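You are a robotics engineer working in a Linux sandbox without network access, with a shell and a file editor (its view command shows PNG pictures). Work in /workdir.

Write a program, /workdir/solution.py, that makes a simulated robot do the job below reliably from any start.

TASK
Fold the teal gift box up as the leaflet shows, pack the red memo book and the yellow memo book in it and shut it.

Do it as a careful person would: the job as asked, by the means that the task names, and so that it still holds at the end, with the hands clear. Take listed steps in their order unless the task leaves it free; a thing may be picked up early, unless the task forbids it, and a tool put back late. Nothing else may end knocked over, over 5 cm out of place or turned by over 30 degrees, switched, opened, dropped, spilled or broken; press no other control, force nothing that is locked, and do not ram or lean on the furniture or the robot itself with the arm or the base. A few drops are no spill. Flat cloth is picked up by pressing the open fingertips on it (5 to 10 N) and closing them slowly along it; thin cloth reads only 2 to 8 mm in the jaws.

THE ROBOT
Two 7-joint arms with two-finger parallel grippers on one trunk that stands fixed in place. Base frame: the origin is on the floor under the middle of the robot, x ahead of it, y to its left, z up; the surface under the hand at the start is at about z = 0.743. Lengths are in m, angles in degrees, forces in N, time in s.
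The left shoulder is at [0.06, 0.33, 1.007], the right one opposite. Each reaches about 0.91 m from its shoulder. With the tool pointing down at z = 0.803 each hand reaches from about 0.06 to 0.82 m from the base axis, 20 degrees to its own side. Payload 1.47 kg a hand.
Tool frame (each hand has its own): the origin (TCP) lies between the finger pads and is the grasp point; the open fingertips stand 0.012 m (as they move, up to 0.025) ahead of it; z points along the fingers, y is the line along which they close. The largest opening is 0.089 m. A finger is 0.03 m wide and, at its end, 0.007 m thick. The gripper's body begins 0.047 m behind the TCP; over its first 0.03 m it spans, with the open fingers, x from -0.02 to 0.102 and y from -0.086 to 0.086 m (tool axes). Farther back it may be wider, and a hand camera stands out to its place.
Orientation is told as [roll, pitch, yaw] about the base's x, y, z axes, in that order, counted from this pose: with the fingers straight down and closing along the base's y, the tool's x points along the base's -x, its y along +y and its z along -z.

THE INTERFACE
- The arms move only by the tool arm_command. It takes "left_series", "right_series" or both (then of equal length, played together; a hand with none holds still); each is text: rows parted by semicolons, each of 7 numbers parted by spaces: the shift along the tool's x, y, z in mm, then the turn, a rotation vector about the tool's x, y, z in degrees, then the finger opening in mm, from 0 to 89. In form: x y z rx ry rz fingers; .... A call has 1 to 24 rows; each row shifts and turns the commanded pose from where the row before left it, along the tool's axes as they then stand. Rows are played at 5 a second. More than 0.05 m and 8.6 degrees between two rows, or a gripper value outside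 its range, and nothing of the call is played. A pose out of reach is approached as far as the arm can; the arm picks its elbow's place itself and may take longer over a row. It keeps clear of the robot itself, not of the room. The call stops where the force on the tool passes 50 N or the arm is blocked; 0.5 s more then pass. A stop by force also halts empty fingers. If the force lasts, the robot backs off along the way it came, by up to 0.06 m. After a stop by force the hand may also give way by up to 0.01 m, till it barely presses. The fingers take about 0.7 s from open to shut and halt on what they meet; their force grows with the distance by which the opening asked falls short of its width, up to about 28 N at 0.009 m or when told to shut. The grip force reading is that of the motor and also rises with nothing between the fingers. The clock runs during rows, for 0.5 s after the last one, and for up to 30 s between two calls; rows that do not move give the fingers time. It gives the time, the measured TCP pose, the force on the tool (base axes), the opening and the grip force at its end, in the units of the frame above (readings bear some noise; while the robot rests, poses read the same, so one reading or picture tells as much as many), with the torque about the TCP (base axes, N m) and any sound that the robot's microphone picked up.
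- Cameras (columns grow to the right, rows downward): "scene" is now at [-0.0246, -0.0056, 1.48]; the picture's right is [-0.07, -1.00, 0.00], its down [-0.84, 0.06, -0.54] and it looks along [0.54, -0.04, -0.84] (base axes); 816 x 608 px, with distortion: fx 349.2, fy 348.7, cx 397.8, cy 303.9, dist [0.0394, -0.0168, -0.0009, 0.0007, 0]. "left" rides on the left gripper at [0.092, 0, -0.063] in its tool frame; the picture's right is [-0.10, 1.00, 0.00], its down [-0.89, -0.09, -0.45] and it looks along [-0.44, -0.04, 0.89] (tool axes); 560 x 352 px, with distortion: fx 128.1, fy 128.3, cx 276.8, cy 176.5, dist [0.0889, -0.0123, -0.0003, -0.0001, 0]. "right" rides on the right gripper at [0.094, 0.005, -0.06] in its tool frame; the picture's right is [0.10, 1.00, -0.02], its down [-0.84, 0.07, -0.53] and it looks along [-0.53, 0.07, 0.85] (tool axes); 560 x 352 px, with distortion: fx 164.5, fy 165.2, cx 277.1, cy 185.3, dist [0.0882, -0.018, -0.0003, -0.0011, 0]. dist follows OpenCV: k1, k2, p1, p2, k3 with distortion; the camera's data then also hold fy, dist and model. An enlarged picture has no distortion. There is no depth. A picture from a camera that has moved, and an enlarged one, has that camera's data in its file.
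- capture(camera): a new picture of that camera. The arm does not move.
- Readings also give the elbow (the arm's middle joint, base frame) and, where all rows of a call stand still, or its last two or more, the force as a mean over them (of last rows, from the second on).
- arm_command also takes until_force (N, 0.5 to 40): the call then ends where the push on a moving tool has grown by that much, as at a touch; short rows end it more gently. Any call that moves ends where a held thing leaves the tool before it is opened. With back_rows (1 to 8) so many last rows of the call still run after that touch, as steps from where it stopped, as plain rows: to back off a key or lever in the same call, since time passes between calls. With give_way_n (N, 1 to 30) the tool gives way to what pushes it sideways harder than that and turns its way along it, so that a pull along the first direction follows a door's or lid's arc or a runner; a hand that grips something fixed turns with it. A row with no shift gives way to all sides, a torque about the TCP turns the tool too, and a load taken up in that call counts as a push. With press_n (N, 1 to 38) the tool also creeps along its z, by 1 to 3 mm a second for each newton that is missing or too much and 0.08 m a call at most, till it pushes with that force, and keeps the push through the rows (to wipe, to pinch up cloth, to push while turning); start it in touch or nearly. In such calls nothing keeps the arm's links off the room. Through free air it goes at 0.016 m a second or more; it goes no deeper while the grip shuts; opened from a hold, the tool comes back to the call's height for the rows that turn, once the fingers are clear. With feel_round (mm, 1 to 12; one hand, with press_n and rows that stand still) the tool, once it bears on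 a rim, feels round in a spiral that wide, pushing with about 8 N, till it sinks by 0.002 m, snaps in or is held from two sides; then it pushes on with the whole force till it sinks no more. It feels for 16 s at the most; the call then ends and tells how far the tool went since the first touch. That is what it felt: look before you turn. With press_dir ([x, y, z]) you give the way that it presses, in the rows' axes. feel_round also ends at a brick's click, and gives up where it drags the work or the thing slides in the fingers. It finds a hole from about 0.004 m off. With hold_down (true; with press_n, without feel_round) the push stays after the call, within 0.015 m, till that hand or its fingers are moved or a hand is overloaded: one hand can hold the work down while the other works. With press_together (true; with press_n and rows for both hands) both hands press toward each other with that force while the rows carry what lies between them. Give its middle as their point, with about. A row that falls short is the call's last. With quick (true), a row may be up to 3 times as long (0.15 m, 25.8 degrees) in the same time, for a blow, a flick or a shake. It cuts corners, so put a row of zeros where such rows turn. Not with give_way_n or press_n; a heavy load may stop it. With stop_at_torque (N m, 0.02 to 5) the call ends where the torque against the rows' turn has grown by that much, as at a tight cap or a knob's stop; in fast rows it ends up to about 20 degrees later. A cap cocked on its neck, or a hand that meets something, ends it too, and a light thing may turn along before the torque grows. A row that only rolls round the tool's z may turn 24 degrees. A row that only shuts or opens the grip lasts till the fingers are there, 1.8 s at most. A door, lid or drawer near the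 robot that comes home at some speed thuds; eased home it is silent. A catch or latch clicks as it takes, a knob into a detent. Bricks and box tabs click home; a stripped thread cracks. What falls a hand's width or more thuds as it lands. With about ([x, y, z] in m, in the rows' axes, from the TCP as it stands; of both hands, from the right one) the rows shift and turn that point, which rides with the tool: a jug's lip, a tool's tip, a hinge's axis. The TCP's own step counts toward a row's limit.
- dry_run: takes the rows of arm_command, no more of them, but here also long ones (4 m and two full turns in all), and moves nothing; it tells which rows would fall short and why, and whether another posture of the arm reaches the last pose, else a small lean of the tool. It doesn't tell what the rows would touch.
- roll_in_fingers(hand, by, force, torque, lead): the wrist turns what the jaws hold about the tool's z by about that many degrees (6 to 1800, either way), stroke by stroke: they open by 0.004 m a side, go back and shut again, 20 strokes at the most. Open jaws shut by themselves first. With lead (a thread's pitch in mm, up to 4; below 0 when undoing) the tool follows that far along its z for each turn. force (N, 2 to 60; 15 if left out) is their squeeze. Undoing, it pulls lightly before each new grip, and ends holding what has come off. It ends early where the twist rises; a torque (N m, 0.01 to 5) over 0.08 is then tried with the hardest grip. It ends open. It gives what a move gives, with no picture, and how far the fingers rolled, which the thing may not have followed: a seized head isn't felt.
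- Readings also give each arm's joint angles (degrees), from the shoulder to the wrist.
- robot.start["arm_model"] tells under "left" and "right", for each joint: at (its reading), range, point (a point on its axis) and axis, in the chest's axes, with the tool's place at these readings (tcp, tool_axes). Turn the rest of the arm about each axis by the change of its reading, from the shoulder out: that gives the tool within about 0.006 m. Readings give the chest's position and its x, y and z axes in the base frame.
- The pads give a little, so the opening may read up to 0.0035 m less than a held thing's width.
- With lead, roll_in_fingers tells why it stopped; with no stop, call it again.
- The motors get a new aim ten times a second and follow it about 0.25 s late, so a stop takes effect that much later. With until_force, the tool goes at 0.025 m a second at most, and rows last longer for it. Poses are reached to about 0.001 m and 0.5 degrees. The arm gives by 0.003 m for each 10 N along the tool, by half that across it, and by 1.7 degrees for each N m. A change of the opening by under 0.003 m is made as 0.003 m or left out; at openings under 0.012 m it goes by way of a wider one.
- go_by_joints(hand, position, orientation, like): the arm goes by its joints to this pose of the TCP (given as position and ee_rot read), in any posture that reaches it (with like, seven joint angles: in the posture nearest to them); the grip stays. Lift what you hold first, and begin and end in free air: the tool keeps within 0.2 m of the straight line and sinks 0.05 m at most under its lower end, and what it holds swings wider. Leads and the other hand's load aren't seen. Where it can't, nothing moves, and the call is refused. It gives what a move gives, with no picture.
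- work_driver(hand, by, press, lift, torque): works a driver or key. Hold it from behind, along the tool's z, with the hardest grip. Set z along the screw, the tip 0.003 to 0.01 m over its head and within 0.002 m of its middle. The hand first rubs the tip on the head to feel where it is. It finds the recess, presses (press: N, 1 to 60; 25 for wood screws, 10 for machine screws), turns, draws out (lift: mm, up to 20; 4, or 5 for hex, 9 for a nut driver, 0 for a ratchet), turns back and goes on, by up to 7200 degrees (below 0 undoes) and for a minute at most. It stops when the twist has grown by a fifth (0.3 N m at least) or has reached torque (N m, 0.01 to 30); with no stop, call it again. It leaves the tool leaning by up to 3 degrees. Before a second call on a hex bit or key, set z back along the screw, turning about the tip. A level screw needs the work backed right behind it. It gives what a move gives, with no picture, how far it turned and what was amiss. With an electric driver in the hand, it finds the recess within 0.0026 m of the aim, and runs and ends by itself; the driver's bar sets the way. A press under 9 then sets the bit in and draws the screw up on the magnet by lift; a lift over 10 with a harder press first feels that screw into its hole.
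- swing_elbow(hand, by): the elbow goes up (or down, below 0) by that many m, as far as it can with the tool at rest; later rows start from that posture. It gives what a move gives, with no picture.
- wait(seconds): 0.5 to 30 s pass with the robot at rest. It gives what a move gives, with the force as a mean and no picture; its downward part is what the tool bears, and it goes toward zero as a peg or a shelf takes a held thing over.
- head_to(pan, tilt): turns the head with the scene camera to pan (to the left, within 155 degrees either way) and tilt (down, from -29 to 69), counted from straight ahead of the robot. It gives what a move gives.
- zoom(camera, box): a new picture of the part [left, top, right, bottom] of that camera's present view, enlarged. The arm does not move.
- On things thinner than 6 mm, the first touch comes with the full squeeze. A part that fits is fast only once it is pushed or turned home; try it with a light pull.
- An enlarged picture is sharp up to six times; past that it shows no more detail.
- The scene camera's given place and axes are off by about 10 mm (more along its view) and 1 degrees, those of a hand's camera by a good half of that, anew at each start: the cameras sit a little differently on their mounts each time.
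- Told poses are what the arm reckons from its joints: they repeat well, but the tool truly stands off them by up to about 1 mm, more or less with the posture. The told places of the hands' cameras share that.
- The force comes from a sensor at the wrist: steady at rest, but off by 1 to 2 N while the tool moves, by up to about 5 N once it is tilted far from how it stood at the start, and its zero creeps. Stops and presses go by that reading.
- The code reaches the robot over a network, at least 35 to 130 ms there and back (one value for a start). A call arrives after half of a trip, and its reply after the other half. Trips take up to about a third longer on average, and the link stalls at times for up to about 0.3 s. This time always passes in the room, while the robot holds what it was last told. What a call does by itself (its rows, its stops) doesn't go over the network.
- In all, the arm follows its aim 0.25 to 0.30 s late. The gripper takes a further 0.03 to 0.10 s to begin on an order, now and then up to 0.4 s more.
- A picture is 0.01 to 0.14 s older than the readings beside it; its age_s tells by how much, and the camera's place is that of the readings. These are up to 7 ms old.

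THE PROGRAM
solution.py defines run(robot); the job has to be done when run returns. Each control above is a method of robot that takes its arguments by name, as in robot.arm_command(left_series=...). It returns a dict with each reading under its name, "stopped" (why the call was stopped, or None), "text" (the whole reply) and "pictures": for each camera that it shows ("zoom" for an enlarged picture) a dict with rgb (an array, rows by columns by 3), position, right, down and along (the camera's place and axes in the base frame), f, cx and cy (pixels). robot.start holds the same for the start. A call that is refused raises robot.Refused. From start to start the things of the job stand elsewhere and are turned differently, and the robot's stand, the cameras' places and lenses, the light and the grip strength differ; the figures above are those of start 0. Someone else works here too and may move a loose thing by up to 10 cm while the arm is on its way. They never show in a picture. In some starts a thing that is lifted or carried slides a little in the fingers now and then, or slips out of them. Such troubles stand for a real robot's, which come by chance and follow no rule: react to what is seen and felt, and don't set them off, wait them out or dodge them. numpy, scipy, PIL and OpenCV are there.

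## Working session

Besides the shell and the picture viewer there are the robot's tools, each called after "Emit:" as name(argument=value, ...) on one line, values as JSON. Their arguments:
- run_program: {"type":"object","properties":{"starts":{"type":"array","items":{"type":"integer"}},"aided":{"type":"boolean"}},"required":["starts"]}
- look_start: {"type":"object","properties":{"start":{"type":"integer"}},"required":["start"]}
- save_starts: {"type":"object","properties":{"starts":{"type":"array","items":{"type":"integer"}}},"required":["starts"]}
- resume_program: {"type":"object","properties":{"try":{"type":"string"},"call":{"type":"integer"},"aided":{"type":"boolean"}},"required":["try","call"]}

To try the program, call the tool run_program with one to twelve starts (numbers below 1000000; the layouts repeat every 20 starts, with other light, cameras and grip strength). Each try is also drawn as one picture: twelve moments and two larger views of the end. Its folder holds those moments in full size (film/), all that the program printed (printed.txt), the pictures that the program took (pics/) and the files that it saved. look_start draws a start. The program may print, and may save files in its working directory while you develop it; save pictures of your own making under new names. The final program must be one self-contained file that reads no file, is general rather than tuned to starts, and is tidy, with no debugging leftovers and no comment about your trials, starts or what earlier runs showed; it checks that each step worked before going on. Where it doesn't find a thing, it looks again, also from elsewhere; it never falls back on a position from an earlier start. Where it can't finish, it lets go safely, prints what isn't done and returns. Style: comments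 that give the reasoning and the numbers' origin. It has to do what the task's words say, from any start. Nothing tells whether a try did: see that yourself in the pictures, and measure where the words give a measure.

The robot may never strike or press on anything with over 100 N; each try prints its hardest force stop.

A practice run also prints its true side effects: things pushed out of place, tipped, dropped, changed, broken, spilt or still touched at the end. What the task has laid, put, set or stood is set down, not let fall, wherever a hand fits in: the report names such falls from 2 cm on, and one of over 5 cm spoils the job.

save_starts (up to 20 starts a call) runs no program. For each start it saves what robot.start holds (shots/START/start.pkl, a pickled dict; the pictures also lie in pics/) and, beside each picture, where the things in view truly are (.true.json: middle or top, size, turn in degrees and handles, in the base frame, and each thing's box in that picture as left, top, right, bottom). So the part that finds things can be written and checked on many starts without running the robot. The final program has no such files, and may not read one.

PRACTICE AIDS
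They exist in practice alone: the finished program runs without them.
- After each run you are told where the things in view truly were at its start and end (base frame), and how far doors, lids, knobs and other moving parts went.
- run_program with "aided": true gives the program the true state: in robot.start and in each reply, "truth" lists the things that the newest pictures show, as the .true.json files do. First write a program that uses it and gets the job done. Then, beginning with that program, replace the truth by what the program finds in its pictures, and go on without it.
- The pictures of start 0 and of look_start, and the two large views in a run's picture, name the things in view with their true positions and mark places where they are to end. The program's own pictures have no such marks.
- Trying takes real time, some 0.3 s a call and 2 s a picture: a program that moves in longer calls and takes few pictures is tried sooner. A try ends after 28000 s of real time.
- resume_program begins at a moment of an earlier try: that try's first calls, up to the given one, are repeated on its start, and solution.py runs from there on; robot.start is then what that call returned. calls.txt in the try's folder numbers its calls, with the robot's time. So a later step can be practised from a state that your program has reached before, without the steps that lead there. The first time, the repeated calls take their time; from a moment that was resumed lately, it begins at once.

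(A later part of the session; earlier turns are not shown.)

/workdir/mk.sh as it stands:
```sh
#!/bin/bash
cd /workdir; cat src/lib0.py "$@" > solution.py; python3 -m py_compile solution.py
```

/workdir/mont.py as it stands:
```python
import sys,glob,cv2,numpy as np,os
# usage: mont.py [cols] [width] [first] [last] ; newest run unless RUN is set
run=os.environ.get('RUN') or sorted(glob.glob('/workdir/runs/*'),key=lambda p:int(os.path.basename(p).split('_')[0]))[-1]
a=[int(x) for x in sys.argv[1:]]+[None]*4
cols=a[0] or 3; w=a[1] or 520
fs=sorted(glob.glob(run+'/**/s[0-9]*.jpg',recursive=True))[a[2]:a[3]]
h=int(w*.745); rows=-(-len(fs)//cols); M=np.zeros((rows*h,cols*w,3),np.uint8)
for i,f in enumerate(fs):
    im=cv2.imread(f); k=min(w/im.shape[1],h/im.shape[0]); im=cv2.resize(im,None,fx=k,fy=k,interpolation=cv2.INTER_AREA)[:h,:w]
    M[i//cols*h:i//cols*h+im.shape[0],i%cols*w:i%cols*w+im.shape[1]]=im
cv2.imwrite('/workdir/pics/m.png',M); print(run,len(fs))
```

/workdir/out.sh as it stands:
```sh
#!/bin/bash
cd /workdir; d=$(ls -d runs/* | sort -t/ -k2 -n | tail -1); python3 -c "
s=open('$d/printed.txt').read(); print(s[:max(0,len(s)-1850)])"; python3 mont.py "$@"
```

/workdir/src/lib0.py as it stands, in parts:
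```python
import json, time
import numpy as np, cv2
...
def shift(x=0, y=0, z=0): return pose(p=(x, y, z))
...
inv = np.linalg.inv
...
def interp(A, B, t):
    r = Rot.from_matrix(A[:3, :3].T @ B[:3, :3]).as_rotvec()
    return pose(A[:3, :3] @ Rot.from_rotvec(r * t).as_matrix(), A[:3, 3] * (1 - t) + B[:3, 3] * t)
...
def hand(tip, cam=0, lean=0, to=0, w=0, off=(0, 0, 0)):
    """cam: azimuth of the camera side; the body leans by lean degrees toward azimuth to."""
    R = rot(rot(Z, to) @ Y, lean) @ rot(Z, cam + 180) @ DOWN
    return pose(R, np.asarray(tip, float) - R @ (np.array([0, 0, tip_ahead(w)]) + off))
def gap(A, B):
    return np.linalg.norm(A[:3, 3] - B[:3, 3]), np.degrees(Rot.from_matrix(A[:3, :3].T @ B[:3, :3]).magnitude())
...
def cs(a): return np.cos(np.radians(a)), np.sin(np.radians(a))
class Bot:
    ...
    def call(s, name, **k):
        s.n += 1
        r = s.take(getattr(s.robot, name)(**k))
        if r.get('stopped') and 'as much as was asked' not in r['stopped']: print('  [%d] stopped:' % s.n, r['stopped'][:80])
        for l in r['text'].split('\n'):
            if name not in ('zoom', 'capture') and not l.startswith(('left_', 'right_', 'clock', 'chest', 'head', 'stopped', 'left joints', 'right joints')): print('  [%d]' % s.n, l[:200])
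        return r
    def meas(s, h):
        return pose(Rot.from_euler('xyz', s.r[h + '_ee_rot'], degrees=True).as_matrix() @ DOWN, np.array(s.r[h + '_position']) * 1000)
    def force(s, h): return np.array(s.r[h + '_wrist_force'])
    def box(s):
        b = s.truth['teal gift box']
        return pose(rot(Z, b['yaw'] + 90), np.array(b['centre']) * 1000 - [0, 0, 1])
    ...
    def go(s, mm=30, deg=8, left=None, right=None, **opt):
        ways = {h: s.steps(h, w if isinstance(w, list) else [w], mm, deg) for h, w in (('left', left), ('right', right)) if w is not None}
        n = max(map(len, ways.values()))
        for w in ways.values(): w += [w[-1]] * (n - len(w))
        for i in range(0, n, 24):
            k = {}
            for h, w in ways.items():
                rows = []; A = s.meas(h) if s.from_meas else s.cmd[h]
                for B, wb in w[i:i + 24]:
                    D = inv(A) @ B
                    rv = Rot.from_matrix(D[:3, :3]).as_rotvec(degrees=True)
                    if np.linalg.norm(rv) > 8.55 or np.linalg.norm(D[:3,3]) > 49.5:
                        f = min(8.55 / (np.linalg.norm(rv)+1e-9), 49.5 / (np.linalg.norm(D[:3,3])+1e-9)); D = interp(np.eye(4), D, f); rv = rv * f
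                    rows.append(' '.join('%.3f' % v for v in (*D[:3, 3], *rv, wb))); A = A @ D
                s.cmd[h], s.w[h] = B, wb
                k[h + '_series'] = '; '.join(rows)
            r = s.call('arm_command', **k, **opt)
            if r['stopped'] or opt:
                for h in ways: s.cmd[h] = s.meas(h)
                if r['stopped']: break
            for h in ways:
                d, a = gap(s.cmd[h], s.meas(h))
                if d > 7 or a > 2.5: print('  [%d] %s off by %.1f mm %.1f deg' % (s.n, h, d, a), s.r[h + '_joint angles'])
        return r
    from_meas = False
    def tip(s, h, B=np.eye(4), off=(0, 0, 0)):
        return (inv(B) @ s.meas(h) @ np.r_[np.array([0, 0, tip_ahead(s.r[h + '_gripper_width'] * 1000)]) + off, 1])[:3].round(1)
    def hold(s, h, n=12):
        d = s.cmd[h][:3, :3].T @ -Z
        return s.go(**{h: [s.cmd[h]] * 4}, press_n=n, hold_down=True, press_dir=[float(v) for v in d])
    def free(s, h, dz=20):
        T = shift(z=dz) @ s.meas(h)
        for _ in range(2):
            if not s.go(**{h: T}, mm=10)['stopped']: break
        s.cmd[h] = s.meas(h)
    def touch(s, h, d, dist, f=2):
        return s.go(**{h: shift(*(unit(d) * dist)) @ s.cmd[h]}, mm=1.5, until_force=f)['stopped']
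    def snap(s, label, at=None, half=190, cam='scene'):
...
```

Emit:
run_program(starts=[12], aided=true)

```text
start 12: the program ran to its end; ended at 78 s after 40 calls; force stops 0; side effects: gift box right inner is still touched; picture: runs/010_start12/film.png
truly, at the start (base frame, m): teal gift box middle [0.437, 0.099, 0.736], turned -86.0 degrees; red memo book middle [0.435, -0.299, 0.753], turned -137.0 degrees; teal gift box inside top [0.441, 0.099, 0.737], turned -86.0 degrees; yellow memo book middle [0.467, -0.211, 0.753], turned -166.0 degrees; stock board middle [0.452, -0.254, 0.74], turned -19.0 degrees; teal gift box left outer wall middle [0.428, 0.208, 0.736], turned to -0.0 degrees (shut 90.0, open 0.0); teal gift box left wall top middle [0.426, 0.239, 0.736], turned to 0.0 degrees (shut 90.0, open 0.0); teal gift box left back ear middle [0.509, 0.206, 0.736], turned to 0.0 degrees (shut 90.0, open 0.0); teal gift box left front ear middle [0.349, 0.194, 0.736], turned to -0.0 degrees (shut 90.0, open 0.0); teal gift box back wall middle [0.518, 0.105, 0.736], turned to -0.0 degrees (shut 90.0, open 0.0); teal gift box front wall middle [0.355, 0.093, 0.736], turned to 0.0 degrees (shut 90.0, open 0.0); teal gift box left inner wall middle [0.424, 0.269, 0.736], turned to 0.0 degrees (shut 90.0, open 0.0); teal gift box left lid wing middle [0.594, 0.204, 0.736], turned to 0.0 degrees (shut 90.0, open 0.0); teal gift box right outer wall middle [0.445, -0.01, 0.736], turned to -0.0 degrees (shut 90.0, open 0.0); teal gift box lid middle [0.599, 0.111, 0.736], turned to -0.0 degrees (shut 90.0, open 0.0); teal gift box right back ear middle [0.524, 0.003, 0.736], turned to 0.0 degrees (shut 90.0, open 0.0)
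truly, at the end (base frame, m): teal gift box middle [0.437, 0.1, 0.736], turned -86.0 degrees; red memo book middle [0.435, -0.299, 0.753], turned -137.0 degrees; teal gift box inside top [0.441, 0.1, 0.737], turned -86.0 degrees; yellow memo book middle [0.467, -0.211, 0.753], turned -166.0 degrees; teal gift box right inner wall middle [0.45, -0.07, 0.736], turned to 0.5 degrees (shut 90.0, open 0.0); teal gift box right wall top middle [0.448, -0.04, 0.736], turned to -0.5 degrees (shut 90.0, open 0.0); teal gift box right outer wall middle [0.445, -0.009, 0.736], turned to -0.0 degrees (shut 90.0, open 0.0); teal gift box right back ear middle [0.525, 0.004, 0.736], turned to 0.0 degrees (shut 90.0, open 0.0); teal gift box right front ear middle [0.365, -0.007, 0.736], turned to 0.0 degrees (shut 90.0, open 0.0); teal gift box front wall middle [0.356, 0.094, 0.736], turned to 0.0 degrees (shut 90.0, open 0.0); teal gift box left front ear middle [0.35, 0.196, 0.736], turned to 0.0 degrees (shut 90.0, open 0.0); teal gift box left outer wall middle [0.43, 0.209, 0.736], turned to 0.0 degrees (shut 90.0, open 0.0); teal gift box left wall top middle [0.427, 0.24, 0.736], turned to -0.0 degrees (shut 90.0, open 0.0); teal gift box right lid wing middle [0.608, 0.019, 0.736], turned to 0.0 degrees (shut 90.0, open 0.0); teal gift box back wall middle [0.519, 0.106, 0.736], turned to -0.0 degrees (shut 90.0, open 0.0); stock board middle [0.452, -0.254, 0.74], turned -19.0 degrees
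truly, parts that move: teal gift box left outer wall turns from 90 (shut) to 0 (open) degrees: -0 at the start, -0 to -0 on the way, 0 at the end; teal gift box left wall top turns from 90 (shut) to 0 (open) degrees: 0 at the start, 0 to 0 on the way, -0 at the end; teal gift box left back ear turns from 90 (shut) to 0 (open) degrees: 0 at the start, 0 to 0 on the way, 0 at the end; teal gift box left front ear turns from 90 (shut) to 0 (open) degrees: -0 at the start, -0 to -0 on the way, 0 at the end; teal gift box back wall turns from 90 (shut) to 0 (open) degrees: -0 at the start, -0 to -0 on the way, -0 at the end; teal gift box front wall turns from 90 (shut) to 0 (open) degrees: 0 at the start, 0 to 0 on the way, 0 at the end; teal gift box left inner wall turns from 90 (shut) to 0 (open) degrees: 0 at the start, 0 to 0 on the way, -0 at the end; teal gift box left lid wing turns from 90 (shut) to 0 (open) degrees: 0 at the start, 0 to 0 on the way, 0 at the end
0.1 [-104.5   29.2    1.8] [-4.4 -0.4  8.2]
[-100.3   29.5   17.8]
[7] 20 |  | [0.437, 0.099, 0.736] -86.0 0 FL [-0.3 -0.6 -0.1] FR [-4.1 -8.3 31.1]
[8] front lifted |  | [0.437, 0.099, 0.736] -86.0 0 FL [-0.3 -0.6 -0.1] FR [-4.  -8.1 31.1]
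[9] rel |  | [0.437, 0.099, 0.736] -86.0 0 FL [ 0.1 -0.6 -0.1] FR [-4.1 -8.1 30.8]
edge -0.0 [ 2.092e+02  9.420e+01 -1.000e-01] 6.438799999999979
[ 2.085e+02  9.480e+01 -1.000e-01] [ 0.9 -0.5  1.9]
[15] back 10 |  | [0.437, 0.099, 0.736] -86.0 0 FL [-0.1  0.   0.1] FR [-4.1 -8.1 31. ]
[16] back 20 |  | [0.437, 0.099, 0.736] -86.0 0 FL [-0.2 -0.4  0.1] FR [-3.9 -7.8 30.7]
[17] back 40 |  | [0.437, 0.099, 0.736] -86.0 0 FL [-0.1 -0.3  0.1] FR [-3.7 -7.9 30.8]
[18] back 60 |  | [0.437, 0.1, 0.736] -86.0 0 FL [-0.1 -0.4  0. ] FR [-3.8 -7.9 30.9]
[19] back 90 |  | [0.437, 0.1, 0.736] -86.0 0 FL [ 0.  -0.5  0. ] FR [-3.8 -7.4 30.8]
[20] back |  | [0.437, 0.1, 0.736] -86.0 0 FL [ 0.  -0.5  0. ] FR [-3.8 -7.4 30.8]
[21] rel |  | [0.437, 0.1, 0.736] -86.0 0 FL [-0.1 -0.3  0. ] FR [-3.9 -7.8 31.1]
  [22] stopped: stopped in row 3 (right hand): the held thing left the tool; the commanded pose 
[28] under |  | [0.437, 0.1, 0.736] -86.0 0 FL [0.5 2.  0.4] FR [-3.7 -4.  25.5]
[31] over |  | [0.437, 0.1, 0.736] -86.0 0 FL [0.7 2.3 0.6] FR [-3.6 -4.3 25. ]
[33] rel |  | [0.437, 0.1, 0.736] -86.0 0 FL [0.6 2.  0.6] FR [-3.7 -4.1 25. ]
[37] over | RT=-0 RI=0 | [0.437, 0.1, 0.736] -86.0 0 FL [-0.1 -0.2 -0.1] FR [-3.2 -3.8 24.5]
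[40] rel | RT=-0 RI=0 | [0.437, 0.1, 0.736] -86.0 0 FL [-0.2  0.3 -0.1] FR [-3.8 -4.1 25.2]
```

```bash
cd /workdir; ./out.sh 3 480
```

```text
/workdir/runs/010_start12 6
```

View /workdir/pics/m.png

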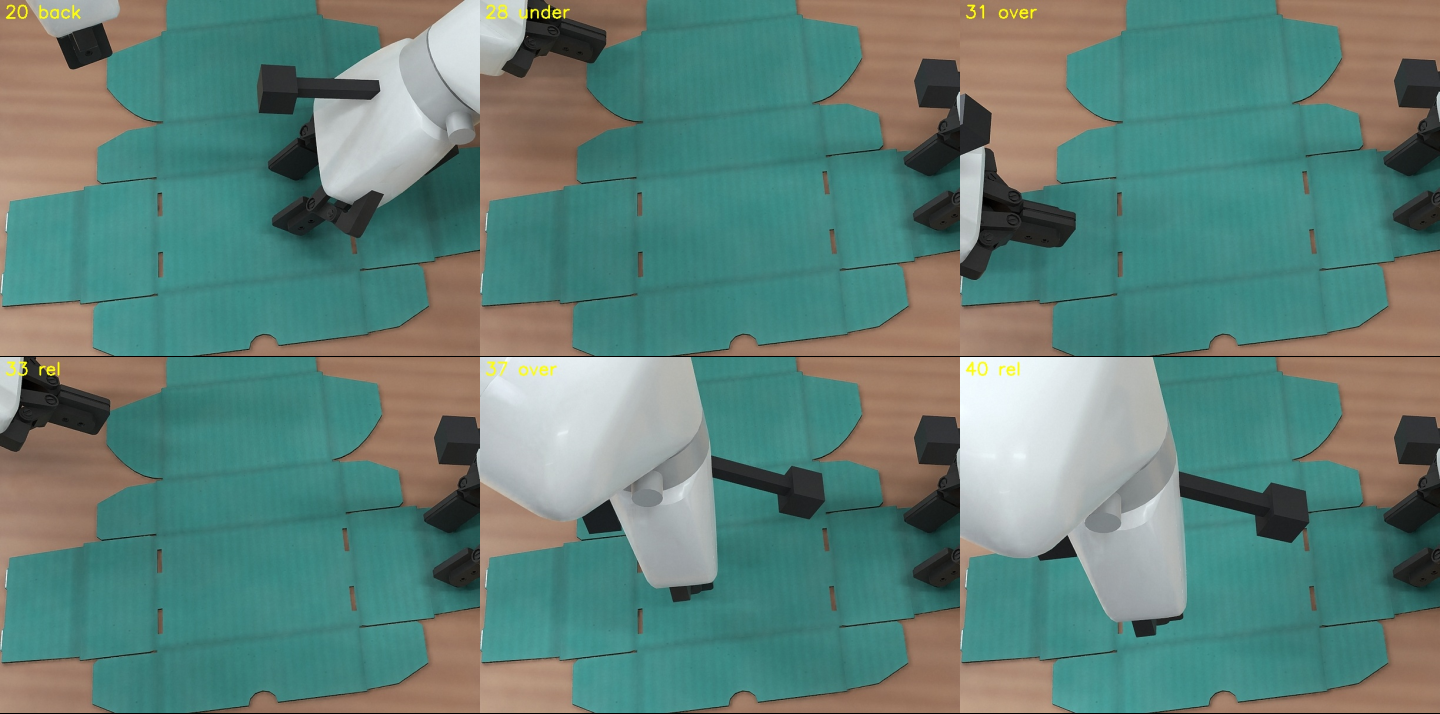

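```bash
cd /workdir; head -7 runs/010*/calls.txt; cat > exp/e5.py <<'EOF'
def run(robot):
    b = Bot(robot); B = b.box()
    off = (0, -6, 0)
    for v, lean, cam, step in ((30, 0, -90, 1.5), (45, 0, -90, 1.5), (45, 3, -90, 1.5), (45, 0, -90, 12), (45, 0, -87, 1.5)):
        L = lambda u, z: B @ hand([u, v, z], cam=cam, off=off, lean=lean, to=180)
        b.go(left=L(-115, 5)); b.touch('left', -Z, 25); z0 = b.tip('left', B, off)[2]
        out = []
        for u in (np.arange(-111.5, -104, step) if step < 5 else [-105]):
            b.go(left=L(u, z0 - .5), mm=3); p = b.tip('left', B, off); f = b.force('left')
            out.append('%.1f,%.1f:%.1f,%.1f' % (p[0], p[2], f[0], f[2]))
        print(v, lean, cam, z0, b.r['left_ee_rot'], ' | '.join(out))
        b.go(left=L(-115, z0))
EOF
./mk.sh exp/e5.py
```

```text
1 3.2 s arm_command
2 4.8 s arm_command
3 7.1 s arm_command
4 9.1 s arm_command
5 10.9 s arm_command
6 12.7 s arm_command
7 15.6 s arm_command
```

Emit:
resume_program(try="010_start12", call=5, aided=true)

```text
start 12: the program ran to its end; ended at 46 s after 36 calls; force stops 0; side effects: gift box is still touched; picture: runs/011_start12/film.png
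truly, at the start (base frame, m): teal gift box middle [0.437, 0.099, 0.736], turned -86.0 degrees; red memo book middle [0.435, -0.299, 0.753], turned -137.0 degrees; teal gift box inside top [0.441, 0.099, 0.737], turned -86.0 degrees; yellow memo book middle [0.467, -0.211, 0.753], turned -166.0 degrees; stock board middle [0.452, -0.254, 0.74], turned -19.0 degrees; teal gift box left outer wall middle [0.428, 0.208, 0.736], turned to -0.0 degrees (shut 90.0, open 0.0); teal gift box left wall top middle [0.426, 0.239, 0.736], turned to 0.0 degrees (shut 90.0, open 0.0); teal gift box left back ear middle [0.509, 0.206, 0.736], turned to 0.0 degrees (shut 90.0, open 0.0); teal gift box left front ear middle [0.349, 0.194, 0.736], turned to -0.0 degrees (shut 90.0, open 0.0); teal gift box back wall middle [0.518, 0.105, 0.736], turned to -0.0 degrees (shut 90.0, open 0.0); teal gift box front wall middle [0.355, 0.093, 0.736], turned to 0.0 degrees (shut 90.0, open 0.0); teal gift box left inner wall middle [0.424, 0.269, 0.736], turned to 0.0 degrees (shut 90.0, open 0.0); teal gift box left lid wing middle [0.594, 0.204, 0.736], turned to 0.0 degrees (shut 90.0, open 0.0); teal gift box right outer wall middle [0.445, -0.01, 0.736], turned to -0.0 degrees (shut 90.0, open 0.0); teal gift box lid middle [0.599, 0.111, 0.736], turned to -0.0 degrees (shut 90.0, open 0.0); teal gift box right back ear middle [0.524, 0.003, 0.736], turned to 0.0 degrees (shut 90.0, open 0.0)
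truly, at the end (base frame, m): teal gift box middle [0.437, 0.1, 0.736], turned -86.0 degrees; red memo book middle [0.435, -0.299, 0.753], turned -137.0 degrees; teal gift box inside top [0.441, 0.1, 0.737], turned -86.0 degrees; yellow memo book middle [0.467, -0.211, 0.753], turned -166.0 degrees; teal gift box front wall middle [0.356, 0.093, 0.736], turned to 0.0 degrees (shut 90.0, open 0.0); teal gift box left front ear middle [0.349, 0.195, 0.736], turned to 0.0 degrees (shut 90.0, open 0.0); teal gift box right outer wall middle [0.445, -0.01, 0.736], turned to 0.0 degrees (shut 90.0, open 0.0); teal gift box back wall middle [0.519, 0.106, 0.736], turned to 0.0 degrees (shut 90.0, open 0.0); teal gift box right back ear middle [0.525, 0.004, 0.736], turned to 0.0 degrees (shut 90.0, open 0.0); teal gift box right wall top middle [0.448, -0.04, 0.736], turned to -0.0 degrees (shut 90.0, open 0.0); teal gift box right front ear middle [0.365, -0.008, 0.736], turned to 0.0 degrees (shut 90.0, open 0.0); teal gift box right inner wall middle [0.45, -0.071, 0.736], turned to -0.0 degrees (shut 90.0, open 0.0); teal gift box left outer wall middle [0.429, 0.209, 0.736], turned to 0.0 degrees (shut 90.0, open 0.0); teal gift box left wall top middle [0.427, 0.239, 0.736], turned to -0.0 degrees (shut 90.0, open 0.0); teal gift box lid middle [0.6, 0.112, 0.736], turned to -0.0 degrees (shut 90.0, open 0.0); teal gift box left back ear middle [0.51, 0.207, 0.736], turned to 0.0 degrees (shut 90.0, open 0.0)
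truly, parts that move: teal gift box left outer wall turns from 90 (shut) to 0 (open) degrees: -0 at the start, -0 to -0 on the way, 0 at the end; teal gift box left wall top turns from 90 (shut) to 0 (open) degrees: 0 at the start, 0 to 0 on the way, -0 at the end; teal gift box left back ear turns from 90 (shut) to 0 (open) degrees: 0 at the start, 0 to 0 on the way, 0 at the end; teal gift box left front ear turns from 90 (shut) to 0 (open) degrees: -0 at the start, -0 to -0 on the way, 0 at the end; teal gift box back wall turns from 90 (shut) to 0 (open) degrees: -0 at the start, -0 to -0 on the way, 0 at the end; teal gift box front wall turns from 90 (shut) to 0 (open) degrees: 0 at the start, 0 to 0 on the way, 0 at the end; teal gift box left inner wall turns from 90 (shut) to 0 (open) degrees: 0 at the start, 0 to 0 on the way, 0 at the end; teal gift box left lid wing turns from 90 (shut) to 0 (open) degrees: 0 at the start, 0 to 0 on the way, 0 at the end
30 0 -90 0.2 [0.1, 0.0, 94.1] -110.8,0.2:-1.8,2.3 | -109.8,1.3:-3.7,5.6 | -108.6,1.5:-3.5,5.8 | -107.1,1.5:-3.4,6.0 | -104.8,2.0:-3.1,6.2
45 0 -90 0.1 [0.2, 0.4, 93.9] -110.7,0.3:-1.6,2.0 | -110.4,0.5:-1.5,3.1 | -109.4,1.6:-3.2,5.1 | -108.1,1.4:-4.1,6.4 | -106.4,1.9:-3.7,6.5
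45 3 -90 0.7 [-3.0, 0.2, 94.0] -110.9,0.6:-2.0,2.7 | -109.6,1.2:-3.1,4.7 | -108.4,1.7:-4.0,6.0 | -106.7,1.8:-3.5,5.9 | -104.8,2.0:-2.8,5.0
45 0 -90 0.1 [0.1, 0.0, 93.9] -105.5,2.0:-3.7,6.9
45 0 -87 -0.0 [0.0, 0.1, 97.0] -110.9,0.6:-2.0,3.1 | -109.3,1.6:-2.6,4.6 | -107.9,1.8:-3.1,5.4 | -105.7,1.9:-3.1,5.3 | -104.8,2.0:-4.4,8.9
```

```bash
cd /workdir; cat > exp/e5.py <<'EOF'
def run(robot):
    b = Bot(robot); B = b.box()
    ang = lambda: b.truth['teal gift box front wall']['now']
    for h, o, s in (('left', 'right', 1), ('right', 'left', -1)):
        H = lambda z: B @ hand([12, -25 * s, z], cam=90 * s, lean=45, to=-90 * s, w=45)
        b.go(**{o: (H(150), 45), h: (B @ hand([-120, 40 * s, 150], cam=-90 * s), 0)})
        b.go(**{o: H(22)}); b.touch(o, -Z, 25); b.hold(o, 30)
        for name, v, cam, off, w in (('-y', 30, -90, (0, -6, 0), 0), ('-y', -30, -90, (0, -6, 0), 0), ('pad+', 30 * s, -90, (0, 15, 0), 30), ('x', 30 * s, 0, (15, 0, 0), 0), ('+y', 30 * s, 90, (0, 6, 0), 0), ('pad-', 30 * s, 90, (0, -15, 0), 30)):
            L = lambda u, z: (B @ hand([u, v, z], cam=cam, off=off, lean=4.5 * (w > 0), to=180, w=w), w)
            b.go(**{h: L(-116, 15)}); b.go(**{h: L(-116, 4)}); b.touch(h, -Z, 25); z0 = b.tip(h, B, off)[2]
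            out = []
            for u, z in ((-111, 0), (-110, 0), (-109, 0), (-107.5, 0), (-105, 0), (-105, 7)):
                b.go(**{h: L(u, z0 + z)}, mm=2); p = b.tip(h, B, off); f = b.force(h)
                out.append('%.1f,%.1f:%.1f,%.1f' % (p[0] + 110, p[2], f[0], f[2]))
            print(h[0], name, v, z0, '|'.join(out), ang())
            b.go(**{h: L(-116, 15)})
        b.free(o, 60)
EOF
./mk.sh exp/e5.py
```

```text
(no output)
```

Emit:
run_program(starts=[12], aided=true)

```text
start 12: the program ran to its end; ended at 169 s after 132 calls; force stops 3, the hardest at 60 N; side effects: none; picture: runs/012_start12/film.png
truly, at the start (base frame, m): teal gift box middle [0.437, 0.099, 0.736], turned -86.0 degrees; red memo book middle [0.435, -0.299, 0.753], turned -137.0 degrees; teal gift box inside top [0.441, 0.099, 0.737], turned -86.0 degrees; yellow memo book middle [0.467, -0.211, 0.753], turned -166.0 degrees; stock board middle [0.452, -0.254, 0.74], turned -19.0 degrees; teal gift box left outer wall middle [0.428, 0.208, 0.736], turned to -0.0 degrees (shut 90.0, open 0.0); teal gift box left wall top middle [0.426, 0.239, 0.736], turned to 0.0 degrees (shut 90.0, open 0.0); teal gift box left back ear middle [0.509, 0.206, 0.736], turned to 0.0 degrees (shut 90.0, open 0.0); teal gift box left front ear middle [0.349, 0.194, 0.736], turned to -0.0 degrees (shut 90.0, open 0.0); teal gift box back wall middle [0.518, 0.105, 0.736], turned to -0.0 degrees (shut 90.0, open 0.0); teal gift box front wall middle [0.355, 0.093, 0.736], turned to 0.0 degrees (shut 90.0, open 0.0); teal gift box left inner wall middle [0.424, 0.269, 0.736], turned to 0.0 degrees (shut 90.0, open 0.0); teal gift box left lid wing middle [0.594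, 0.204, 0.736], turned to 0.0 degrees (shut 90.0, open 0.0); teal gift box right outer wall middle [0.445, -0.01, 0.736], turned to -0.0 degrees (shut 90.0, open 0.0); teal gift box lid middle [0.599, 0.111, 0.736], turned to -0.0 degrees (shut 90.0, open 0.0); teal gift box right back ear middle [0.524, 0.003, 0.736], turned to 0.0 degrees (shut 90.0, open 0.0)
truly, at the end (base frame, m): teal gift box middle [0.42, 0.141, 0.736], turned -83.0 degrees; red memo book middle [0.435, -0.299, 0.753], turned -137.0 degrees; teal gift box inside top [0.423, 0.141, 0.737], turned -83.0 degrees; yellow memo book middle [0.467, -0.211, 0.753], turned -166.0 degrees; teal gift box right front ear middle [0.351, 0.031, 0.736], turned to 0.0 degrees (shut 90.0, open 0.0); teal gift box left front ear middle [0.328, 0.233, 0.736], turned to 0.1 degrees (shut 90.0, open 0.0); teal gift box front wall middle [0.338, 0.132, 0.736], turned to -0.0 degrees (shut 90.0, open 0.0); teal gift box right outer wall middle [0.432, 0.032, 0.736], turned to -0.0 degrees (shut 90.0, open 0.0); teal gift box right wall top middle [0.435, 0.001, 0.736], turned to 0.0 degrees (shut 90.0, open 0.0); teal gift box right inner wall middle [0.439, -0.029, 0.736], turned to 0.0 degrees (shut 90.0, open 0.0); teal gift box left outer wall middle [0.407, 0.25, 0.736], turned to -0.0 degrees (shut 90.0, open 0.0); teal gift box left wall top middle [0.404, 0.28, 0.736], turned to 0.0 degrees (shut 90.0, open 0.0); teal gift box left inner wall middle [0.4, 0.31, 0.736], turned to 0.0 degrees (shut 90.0, open 0.0); teal gift box right back ear middle [0.511, 0.049, 0.736], turned to 0.0 degrees (shut 90.0, open 0.0); teal gift box back wall middle [0.501, 0.15, 0.736], turned to -0.0 degrees (shut 90.0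, open 0.0); teal gift box left back ear middle [0.488, 0.251, 0.736], turned to 0.0 degrees (shut 90.0, open 0.0)
truly, parts that move: teal gift box left outer wall turns from 90 (shut) to 0 (open) degrees: -0 at the start, -0 to -0 on the way, -0 at the end; teal gift box left wall top turns from 90 (shut) to 0 (open) degrees: 0 at the start, 0 to 0 on the way, 0 at the end; teal gift box left back ear turns from 90 (shut) to 0 (open) degrees: 0 at the start, 0 to 0 on the way, 0 at the end; teal gift box left front ear turns from 90 (shut) to 0 (open) degrees: -0 at the start, -0 to 0.1 on the way, 0.1 at the end; teal gift box back wall turns from 90 (shut) to 0 (open) degrees: -0 at the start, -0.2 to -0 on the way, -0 at the end; teal gift box front wall turns from 90 (shut) to 0 (open) degrees: 0 at the start, 0 to 5.5 on the way, -0 at the end; teal gift box left inner wall turns from 90 (shut) to 0 (open) degrees: 0 at the start, 0 to 0 on the way, 0 at the end; teal gift box left lid wing turns from 90 (shut) to 0 (open) degrees: 0 at the start, 0 to 0 on the way, 0 at the end
at 60 N
  [115] stops so far: 3, the hardest at 60 N
  [115] right off by 20.2 mm 5.3 deg [162.9, -62.4, -102.8, 122.1, -70.2, 62.8, 7.6]
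  [116] stops so far: 3, the hardest at 60 N
  [116] right off by 19.4 mm 5.2 deg [162.9, -62.5, -102.8, 122.0, -70.2, 62.8, 7.3]
  [117] stops so far: 3, the hardest at 60 N
  [117] right off by 19.1 mm 5.1 deg [163.0, -62.5, -102.9, 121.9, -70.2, 62.8, 7.1]
  [118] stops so far: 3, the hardest at 60 N
  [118] right off by 18.5 mm 4.9 deg [163.1, -62.5, -102.9, 121.7, -70.2, 62.9, 6.8]
  [119] stops so far: 3, the hardest at 60 N
  [119] right off by 17.2 mm 4.6 deg [163.2, -62.6, -103.1, 121.5, -70.3, 62.9, 6.4]
  [120] stops so far: 3, the hardest at 60 N
  [120] right off by 17.2 mm 4.5 deg [163.2, -62.0, -102.5, 121.4, -69.5, 63.9, 6.5]
r +y -30 5.0 16.7,11.3:23.2,12.4|17.0,11.2:22.2,12.1|17.8,11.0:21.2,11.9|18.7,11.0:20.1,11.9|19.9,10.7:19.0,12.0|20.1,15.2:20.3,8.1 -0.0
  [121] stops so far: 3, the hardest at 60 N
  [121] right off by 21.9 mm 5.6 deg [162.8, -61.5, -102.0, 122.3, -68.8, 64.0, 8.1]
  [122] stops so far: 3, the hardest at 60 N
  [122] right off by 15.5 mm 4.1 deg [163.7, -59.7, -102.7, 122.3, -72.1, 63.6, 8.7]
  [123] stops so far: 3, the hardest at 60 N
  [123] right off by 16.2 mm 4.4 deg [163.6, -60.3, -103.6, 122.9, -74.0, 61.6, 9.1]
  [124] stops so far: 3, the hardest at 60 N
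  [125] stops so far: 3, the hardest at 60 N
  [125] right off by 9.7 mm 2.2 deg [164.8, -59.4, -103.4, 122.3, -73.6, 62.8, 8.2]
  [126] stops so far: 3, the hardest at 60 N
  [126] right off by 8.8 mm 2.2 deg [164.8, -59.4, -103.4, 122.3, -73.7, 62.7, 8.1]
  [127] stops so far: 3, the hardest at 60 N
  [127] right off by 7.8 mm 2.2 deg [164.9, -59.5, -103.4, 122.2, -73.5, 62.8, 8.0]
  [128] stops so far: 3, the hardest at 60 N
  [128] right off by 7.8 mm 1.8 deg [165.0, -59.5, -103.5, 122.0, -73.5, 63.0, 7.6]
  [129] stops so far: 3, the hardest at 60 N
  [130] stops so far: 3, the hardest at 60 N
r pad- -30 10.2 7.3,14.7:9.2,8.6|7.3,14.7:7.8,8.5|7.2,14.3:7.1,7.6|8.8,14.3:6.0,7.4|10.1,14.1:4.6,7.0|9.9,17.8:5.8,4.0 -0.0
  [131] stops so far: 3, the hardest at 60 N
  [131] right off by 10.6 mm 2.6 deg [164.8, -58.9, -102.9, 122.4, -72.5, 63.5, 8.8]
  [132] left hand out of reach, approached as far as the arm can: row 6 (row 6: the arm would meet the robot's body; short by 0.005 m and 0.0 degrees)
  [132] stops so far: 3, the hardest at 60 N
  [132] left off by 54.3 mm 4.3 deg [53.9, -30.1, -55.1, 180.2, -75.1, 13.6, 130.9]
```

```bash
cd /workdir; grep -v "stops so far\|off by" runs/012*/printed.txt | cut -c1-190 | head -22
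```

```text
l -y 30 0.2 -0.3,0.9:-2.7,3.8|0.3,1.6:-2.5,3.5|0.8,1.5:-3.4,5.1|2.5,1.7:-3.7,5.1|4.8,1.8:-2.9,5.0|5.6,7.3:-0.2,-0.1 0.0
l -y -30 -0.0 -1.0,0.4:-0.2,0.1|-0.9,-0.1:-1.9,1.5|-0.6,-0.0:-3.8,1.0|-0.3,0.2:-5.7,1.3|0.4,-0.1:-8.0,2.6|1.5,5.4:-6.5,-0.4 5.5
l pad+ 30 0.6 -0.6,0.6:-0.5,0.0|-0.2,0.9:-0.5,-0.1|0.4,0.5:-0.6,0.6|2.1,1.6:-2.6,4.5|4.6,2.0:-2.7,5.4|4.4,6.7:-0.2,-0.1 0.0
l x 30 0.1 -0.4,0.3:-0.3,-0.2|0.2,-0.1:-1.0,1.4|0.6,0.0:-0.9,0.1|0.6,-0.1:-3.9,0.6|0.9,-0.1:-9.8,4.3|2.3,5.5:-5.9,-0.2 5.2
l +y 30 0.1 -0.6,0.3:0.0,-0.1|0.1,0.3:-0.2,0.0|1.1,0.3:0.0,-0.1|3.0,1.4:-2.1,2.9|4.4,1.7:-3.4,5.3|5.3,7.1:-0.2,-0.2 0.0
l pad- 30 0.7 -0.9,1.0:-0.5,0.1|-0.1,0.7:-0.8,1.2|1.0,0.7:-0.4,0.0|2.5,0.9:-0.5,0.2|3.5,1.6:-2.6,4.5|4.2,7.0:0.0,0.2 0.0
  [65] stopped: stopped in row 4 (right hand): the held thing left the tool; the commanded pose 
  [67] right hand out of reach, approached as far as the arm can: row 4 (row 4: the arm would meet the other arm; short by 0.023 m and 7.0 degrees)
  [68] left hand out of reach, approached as far as the arm can: row 1 (row 1: the arm would meet the other arm; short by 0.026 m and 0.0 degrees)
  [71] stopped: stopped in row 12 (right hand): the force on the tool passed its limit at 60 N (
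  [72] stopped: stopped in row 8 (right hand): the force on the tool passed its limit at 55 N (t
r -y 30 58.8 21.2,58.7:3.6,4.7|21.2,58.7:3.8,4.8|21.2,58.7:3.8,4.9|21.2,58.7:3.8,4.8|21.2,58.7:3.7,4.9|21.2,58.6:3.7,4.8 0.0
  [81] stopped: stopped in row 2 (right hand): the force on the tool passed its limit at 57 N (t
  [82] right hand out of reach, approached as far as the arm can: row 4 (row 4: joint 1, 7 at its end (1 is at the shoulder); short by 0.004 m and 2.0 degrees)
  [83] right hand out of reach, approached as far as the arm can: row 1 (row 1: joint 1, 7 at its end (1 is at the shoulder); short by 0.008 m and 0.0 degrees)
r -y -30 37.3 -2.0,38.1:-0.3,3.4|-1.7,38.0:-1.0,4.6|-0.9,38.0:-1.8,4.5|0.3,38.2:-2.7,5.1|2.2,38.2:-3.1,5.2|4.3,43.4:0.1,0.0 0.0
  [91] right hand out of reach, approached as far as the arm can: row 2 (row 2: joint 1, 7 at its end (1 is at the shoulder); short by 0.007 m and 0.0 degrees)
  [92] right hand out of reach, approached as far as the arm can: row 1 (row 1: joint 1, 7 at its end (1 is at the shoulder); short by 0.009 m and 3.0 degrees)
  [93] right hand out of reach, approached as far as the arm can: row 1 (row 1: joint 1, 7 at its end (1 is at the shoulder); short by 0.008 m and 0.0 degrees)
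r pad+ -30 32.3 -4.5,34.6:-3.5,5.7|-3.8,34.5:-3.4,5.6|-3.0,34.7:-3.9,5.8|-1.2,34.7:-3.5,5.4|2.0,34.8:-3.5,5.3|3.5,39.3:-0.1,0.0 0.0
  [101] right hand out of reach, approached as far as the arm can: row 1 (row 1: joint 1, 7 at its end (1 is at the shoulder); short by 0.015 m and 0.0 degrees)
  [102] stopped: stopped in row 12 (left hand): the held thing left the tool; the commanded pose 
```

```bash
cd /workdir; python3 -c "
from PIL import Image
Image.open('runs/012_start12/film.png').crop((0,0,1280,600)).save('pics/m.png')"
```

```text
(no output)
```

View /workdir/pics/m.png

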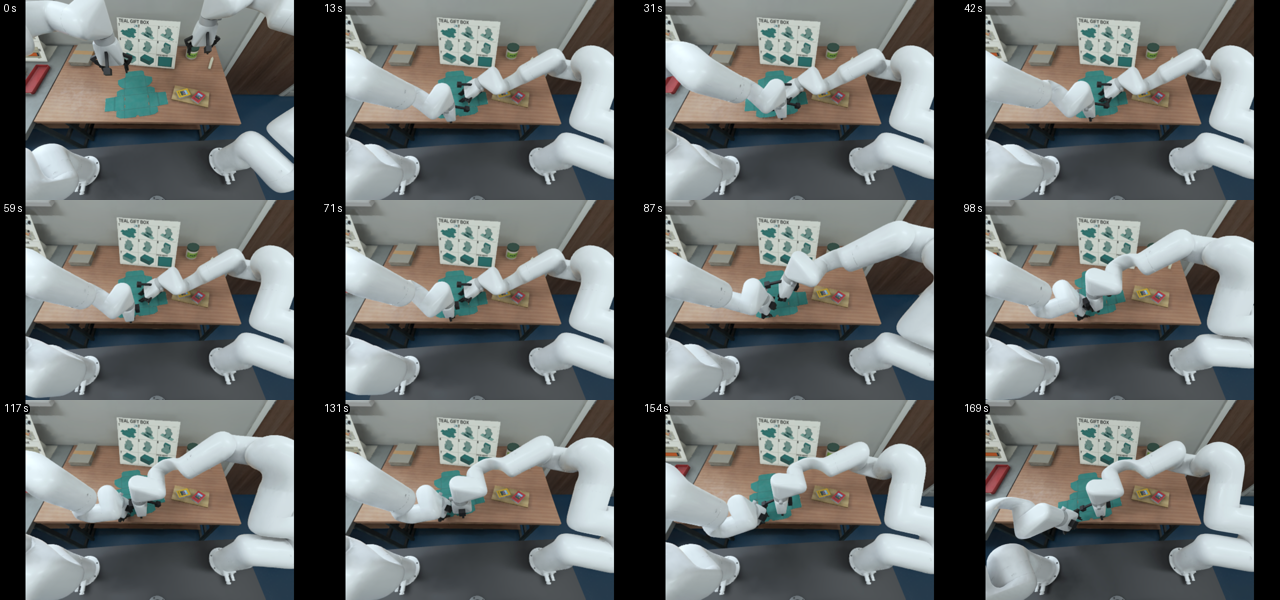

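```bash
cd /workdir
python3 - <<'EOF'
s=open('/workdir/src/lib0.py').read()
a=s.index("        for i in range(0, n, 24):"); c=s.index("    from_meas = False")
s=s[:a]+'''        i = 0
        while i < n:
            k = {}
            for h, w in ways.items():
                rows = []; A = s.cmd[h]
                for B, wb in w[i:i + 24]:
                    D = inv(A) @ B
                    rv = Rot.from_matrix(D[:3, :3]).as_rotvec(degrees=True)
                    if np.linalg.norm(rv) > 8.55 or np.linalg.norm(D[:3,3]) > 49.5:
                        f = min(8.55 / (np.linalg.norm(rv)+1e-9), 49.5 / (np.linalg.norm(D[:3,3])+1e-9)); D = interp(np.eye(4), D, f); rv = rv * f
                    rows.append(' '.join('%.3f' % v for v in (*D[:3, 3], *rv, wb))); A = A @ D
                s.cmd[h], s.w[h] = A, wb
                k[h + '_series'] = '; '.join(rows)
            r = s.call('arm_command', **k, **opt)
            if 'out of reach' in r['text']: s.fail('reach %s' % [s.r[h + '_joint angles'] for h in ways])
            if r['stopped'] or 'press_n' in opt:
                for h in ways: s.cmd[h] = s.meas(h)
            if r['stopped']:
                if 'as much as was asked' in r['stopped']: break
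                if 'held thing' not in r['stopped']: s.fail(r['stopped'])
                m = re.search(r'row (\\d+)', r['stopped']); i = min(n - 1, i + max(0, int(m.group(1)) - 1)) if m else min(n - 1, i + 23); continue
            for h in ways:
                d, a = gap(s.cmd[h], s.meas(h))
                if d > 7 or a > 2.5: print('  [%d] %s off by %.1f mm %.1f deg' % (s.n, h, d, a), s.force(h))
            i += 24
        return r
    def fail(s, why):
        s.snap('FAIL', half=300); raise Halt(why)
'''+s[c:]
s=s.replace("import json, time","import json, time, re\nclass Halt(Exception): pass")
s=s.replace("'as much as was asked' not in r['stopped']: print","'as much as was asked' not in r['stopped'] and 'held thing' not in r['stopped']: print").replace("'stopped', 'left joints'","'stop', 'left joints'")
a=s.index("        T = shift(z=dz) @ s.meas(h)"); c=s.index("    def touch(s,")
s=s[:a]+'''        s.cmd[h] = s.meas(h); s.go(**{h: shift(z=dz) @ s.cmd[h]}, mm=10); s.cmd[h] = s.meas(h)
'''+s[c:]
s+='''
def run(robot):
    b = Bot(robot)
    try: main(b)
    except Halt as e: print('HALT', e)
'''
open('/workdir/src/lib0.py','w').write(s)
EOF
cat > exp/e5.py <<'EOF'
def main(b):
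    B = b.box()
    h, o, s = 'left', 'right', 1
    H = lambda z: B @ hand([12, -25 * s, z], cam=90 * s, lean=45, to=-90 * s, w=45)
    b.go(**{o: (H(150), 45), h: (B @ hand([-120, 40 * s, 150], cam=-90 * s), 0)})
    b.go(**{o: H(22)}); b.touch(o, -Z, 25); b.hold(o, 30)
    for part, e, az, deep, cams in (('front wall', (-110.3, 45), 0, 5, (0, 25, -25, -50)), ('front wall', (-110.3, -25), 0, 5, (0, 25, 50)), ('left outer wall', (0, 198), -90, 4, (-90, -65, -40, 0, 90)), ('back wall', (202, 95), -160.7, 3, (-135, -110, -70.7, -30))):
        d = np.r_[cs(az), 0]
        for cam in cams:
            c, sn = cs(cam - az); off = (14.5 * np.sign(round(c, 2)), 5.5 * np.sign(round(sn, 2)), 0)
            L = lambda t, z: B @ hand(np.r_[e, z] + t * d, cam=cam, off=off)
            b.go(**{h: L(-6, 25)}); b.go(**{h: L(-6, 3)}); b.touch(h, -Z, 25); z0 = b.tip(h, B, off)[2]
            out = []
            for u, z in ((deep, 0), (deep + .5, 10)):
                b.go(**{h: L(u, z0 + z)}, mm=2); p = b.tip(h, B, off); f = b.force(h)
                out.append('%.1f,%.1f:%.1f,%.1f' % ((p - np.r_[e, 0]) @ d, p[2], f @ d, f[2]))
            print(part, e, cam, z0, '|'.join(out), b.truth['teal gift box ' + part]['now'])
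            b.go(**{h: [L(-6, 12), L(-6, 25)]})
EOF
./mk.sh exp/e5.py
```

```text
(no output)
```

Emit:
run_program(starts=[12], aided=true)

```text
start 12: the program ran to its end; ended at 155 s after 101 calls; force stops 0; side effects: gift box is still touched; picture: runs/013_start12/film.png
truly, at the start (base frame, m): teal gift box middle [0.437, 0.099, 0.736], turned -86.0 degrees; red memo book middle [0.435, -0.299, 0.753], turned -137.0 degrees; teal gift box inside top [0.441, 0.099, 0.737], turned -86.0 degrees; yellow memo book middle [0.467, -0.211, 0.753], turned -166.0 degrees; stock board middle [0.452, -0.254, 0.74], turned -19.0 degrees; teal gift box left outer wall middle [0.428, 0.208, 0.736], turned to -0.0 degrees (shut 90.0, open 0.0); teal gift box left wall top middle [0.426, 0.239, 0.736], turned to 0.0 degrees (shut 90.0, open 0.0); teal gift box left back ear middle [0.509, 0.206, 0.736], turned to 0.0 degrees (shut 90.0, open 0.0); teal gift box left front ear middle [0.349, 0.194, 0.736], turned to -0.0 degrees (shut 90.0, open 0.0); teal gift box back wall middle [0.518, 0.105, 0.736], turned to -0.0 degrees (shut 90.0, open 0.0); teal gift box front wall middle [0.355, 0.093, 0.736], turned to 0.0 degrees (shut 90.0, open 0.0); teal gift box left inner wall middle [0.424, 0.269, 0.736], turned to 0.0 degrees (shut 90.0, open 0.0); teal gift box left lid wing middle [0.594, 0.204, 0.736], turned to 0.0 degrees (shut 90.0, open 0.0); teal gift box right outer wall middle [0.445, -0.01, 0.736], turned to -0.0 degrees (shut 90.0, open 0.0); teal gift box lid middle [0.599, 0.111, 0.736], turned to -0.0 degrees (shut 90.0, open 0.0); teal gift box right back ear middle [0.524, 0.003, 0.736], turned to 0.0 degrees (shut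 90.0, open 0.0)
truly, at the end (base frame, m): teal gift box middle [0.441, 0.101, 0.736], turned -87.0 degrees; red memo book middle [0.435, -0.299, 0.753], turned -137.0 degrees; teal gift box inside top [0.445, 0.101, 0.737], turned -87.0 degrees; yellow memo book middle [0.467, -0.211, 0.753], turned -166.0 degrees; teal gift box left lid wing middle [0.6, 0.203, 0.736], turned to -0.0 degrees (shut 90.0, open 0.0); teal gift box right outer wall middle [0.446, -0.008, 0.736], turned to 0.0 degrees (shut 90.0, open 0.0); teal gift box back wall middle [0.523, 0.105, 0.736], turned to 0.0 degrees (shut 90.0, open 0.0); teal gift box right back ear middle [0.526, 0.004, 0.736], turned to 0.0 degrees (shut 90.0, open 0.0); teal gift box right wall top middle [0.448, -0.039, 0.736], turned to -0.0 degrees (shut 90.0, open 0.0); teal gift box front wall middle [0.359, 0.097, 0.736], turned to 0.0 degrees (shut 90.0, open 0.0); teal gift box tuck flap middle [0.681, 0.114, 0.736], turned to 0.0 degrees (shut 90.0, open 0.0); teal gift box right front ear middle [0.366, -0.005, 0.736], turned to 0.0 degrees (shut 90.0, open 0.0); teal gift box lid middle [0.603, 0.11, 0.736], turned to -0.0 degrees (shut 90.0, open 0.0); teal gift box right inner wall middle [0.45, -0.069, 0.736], turned to -0.0 degrees (shut 90.0, open 0.0); teal gift box left back ear middle [0.515, 0.207, 0.736], turned to 0.0 degrees (shut 90.0, open 0.0); teal gift box left outer wall middle [0.435, 0.21, 0.736], turned to 0.2 degrees (shut 90.0, open 0.0)
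truly, parts that move: teal gift box left outer wall turns from 90 (shut) to 0 (open) degrees: -0 at the start, -0 to 0.4 on the way, 0.2 at the end; teal gift box left wall top turns from 90 (shut) to 0 (open) degrees: 0 at the start, 0 to 5.9 on the way, 0.7 at the end; teal gift box left back ear turns from 90 (shut) to 0 (open) degrees: 0 at the start, 0 to 0 on the way, 0 at the end; teal gift box left front ear turns from 90 (shut) to 0 (open) degrees: -0 at the start, -0 to -0 on the way, 0 at the end; teal gift box back wall turns from 90 (shut) to 0 (open) degrees: -0 at the start, -0 to -0 on the way, 0 at the end; teal gift box front wall turns from 90 (shut) to 0 (open) degrees: 0 at the start, 0 to 9.4 on the way, 0 at the end; teal gift box left inner wall turns from 90 (shut) to 0 (open) degrees: 0 at the start, 0 to 6.8 on the way, 0.9 at the end; teal gift box left lid wing turns from 90 (shut) to 0 (open) degrees: 0 at the start, 0 to 0 on the way, -0 at the end
front wall (-110.3, 45) 0 0.3 1.1,-0.0:-9.1,4.6|5.9,9.8:-0.2,0.0 0.8
front wall (-110.3, 45) 25 0.2 2.9,0.1:-4.7,2.1|3.7,9.1:-2.6,-0.9 9.4
front wall (-110.3, 45) -25 0.4 4.6,1.7:-3.3,5.7|5.8,10.6:-0.2,-0.2 0.0
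front wall (-110.3, 45) -50 0.3 4.3,1.6:-3.2,5.3|5.2,10.3:0.0,-0.2 0.0
front wall (-110.3, -25) 0 -0.1 1.6,0.1:-8.4,2.7|2.5,8.2:-6.7,-0.4 8.4
front wall (-110.3, -25) 25 0.1 4.9,1.8:-3.2,5.4|5.7,9.7:-0.4,-0.2 0.0
front wall (-110.3, -25) 50 0.4 4.3,1.6:-2.9,4.8|5.3,10.5:-0.2,0.0 0.0
left outer wall (0, 198) -90 0.1 -1.8,0.2:-12.5,0.4|-0.7,10.1:-10.6,1.4 -0.0
left outer wall (0, 198) -65 -0.0 -0.9,0.1:-9.3,0.2|0.4,9.3:-8.9,1.1 -0.0
left outer wall (0, 198) -40 0.3 -0.7,0.1:-8.3,0.9|0.4,10.1:-8.0,1.2 -0.0
left outer wall (0, 198) 0 0.3 -3.1,0.1:-14.5,1.2|-1.8,10.4:-14.4,2.5 -0.0
left outer wall (0, 198) 90 0.3 -1.9,-0.1:-12.9,1.0|-0.4,10.6:-12.3,2.0 -0.0
back wall (202, 95) -135 0.2 2.2,2.1:-1.2,2.7|3.0,10.4:0.4,-0.1 0.0
back wall (202, 95) -110 1.7 1.9,2.1:-0.4,1.7|3.2,12.1:0.3,0.2 0.0
back wall (202, 95) -70.7 0.2 1.7,1.9:-1.0,2.8|3.3,10.3:0.4,-0.1 0.0
back wall (202, 95) -30 0.1 1.6,1.9:-1.0,2.8|3.4,10.1:0.2,0.0 0.0
```

```bash
cd /workdir; cat > exp/e5.py <<'EOF'
def main(b):
    B = b.box()
    h, o, s = 'left', 'right', 1
    H = lambda z: B @ hand([12, -25 * s, z], cam=90 * s, lean=45, to=-90 * s, w=65)
    b.go(**{o: (H(150), 65), h: (B @ hand([60, 240, 100], cam=-90), 0)})
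    for to in (0, 90):
        out = []
        for lean in (-40, -25, -12, -5, 0, 5, 12, 25, 40):
            b.go(left=[B @ hand([60, 240, z], cam=-90, lean=lean, to=to) for z in (25, 3 + abs(cs(lean)[1]) * (7 if to == 0 else 16))]); b.touch(h, -Z, 25); out.append(float(b.tip(h, B)[2]))
        print(to, out); b.free(h, 20)
    b.go(**{o: H(22)}); b.touch(o, -Z, 25); b.hold(o, 30)
    for part, e, az, deep, cams in (('back wall', (175, 121), -90, 2.5, ((-90, 0),)), ('back wall', (232, 68.3), -90, 4, ((-90, 0),)), ('back wall', (260, 62), -135, 4, ((-135, 0),)), ('back wall', (202, 95), -160.7, 3, ((-70.7, 6), (-70.7, 12), (-150, 0), (-160.7, 0)))):
        d = np.r_[cs(az), 0]
        for cam, lean in cams:
            c, sn = cs(cam - az); off = (14.5 * np.sign(round(c, 2)), 5.5 * np.sign(round(sn, 2)), 0)
            L = lambda t, z: B @ hand(np.r_[e, z] + t * d, cam=cam, off=off, lean=lean, to=az)
            b.go(**{h: L(-6, 25)}); b.go(**{h: L(-6, 3)}); b.touch(h, -Z, 25); z0 = b.tip(h, B, off)[2]
            out = []
            for u, z in ((deep, 0), (deep + .5, 10)):
                b.go(**{h: L(u, z0 + z)}, mm=2); p = b.tip(h, B, off); f = b.force(h)
                out.append('%.1f,%.1f:%.1f,%.1f' % ((p - np.r_[e, 0]) @ d, p[2], f @ d, f[2]))
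            print(e, cam, lean, z0, '|'.join(out), [b.truth['teal gift box ' + k]['now'] for k in (part, 'lid', 'left lid wing')])
            b.go(**{h: [L(-6, 12), L(-6, 25)]})
    print(b.r['left_joint angles'])
EOF
./mk.sh exp/e5.py
```

```text
(no output)
```

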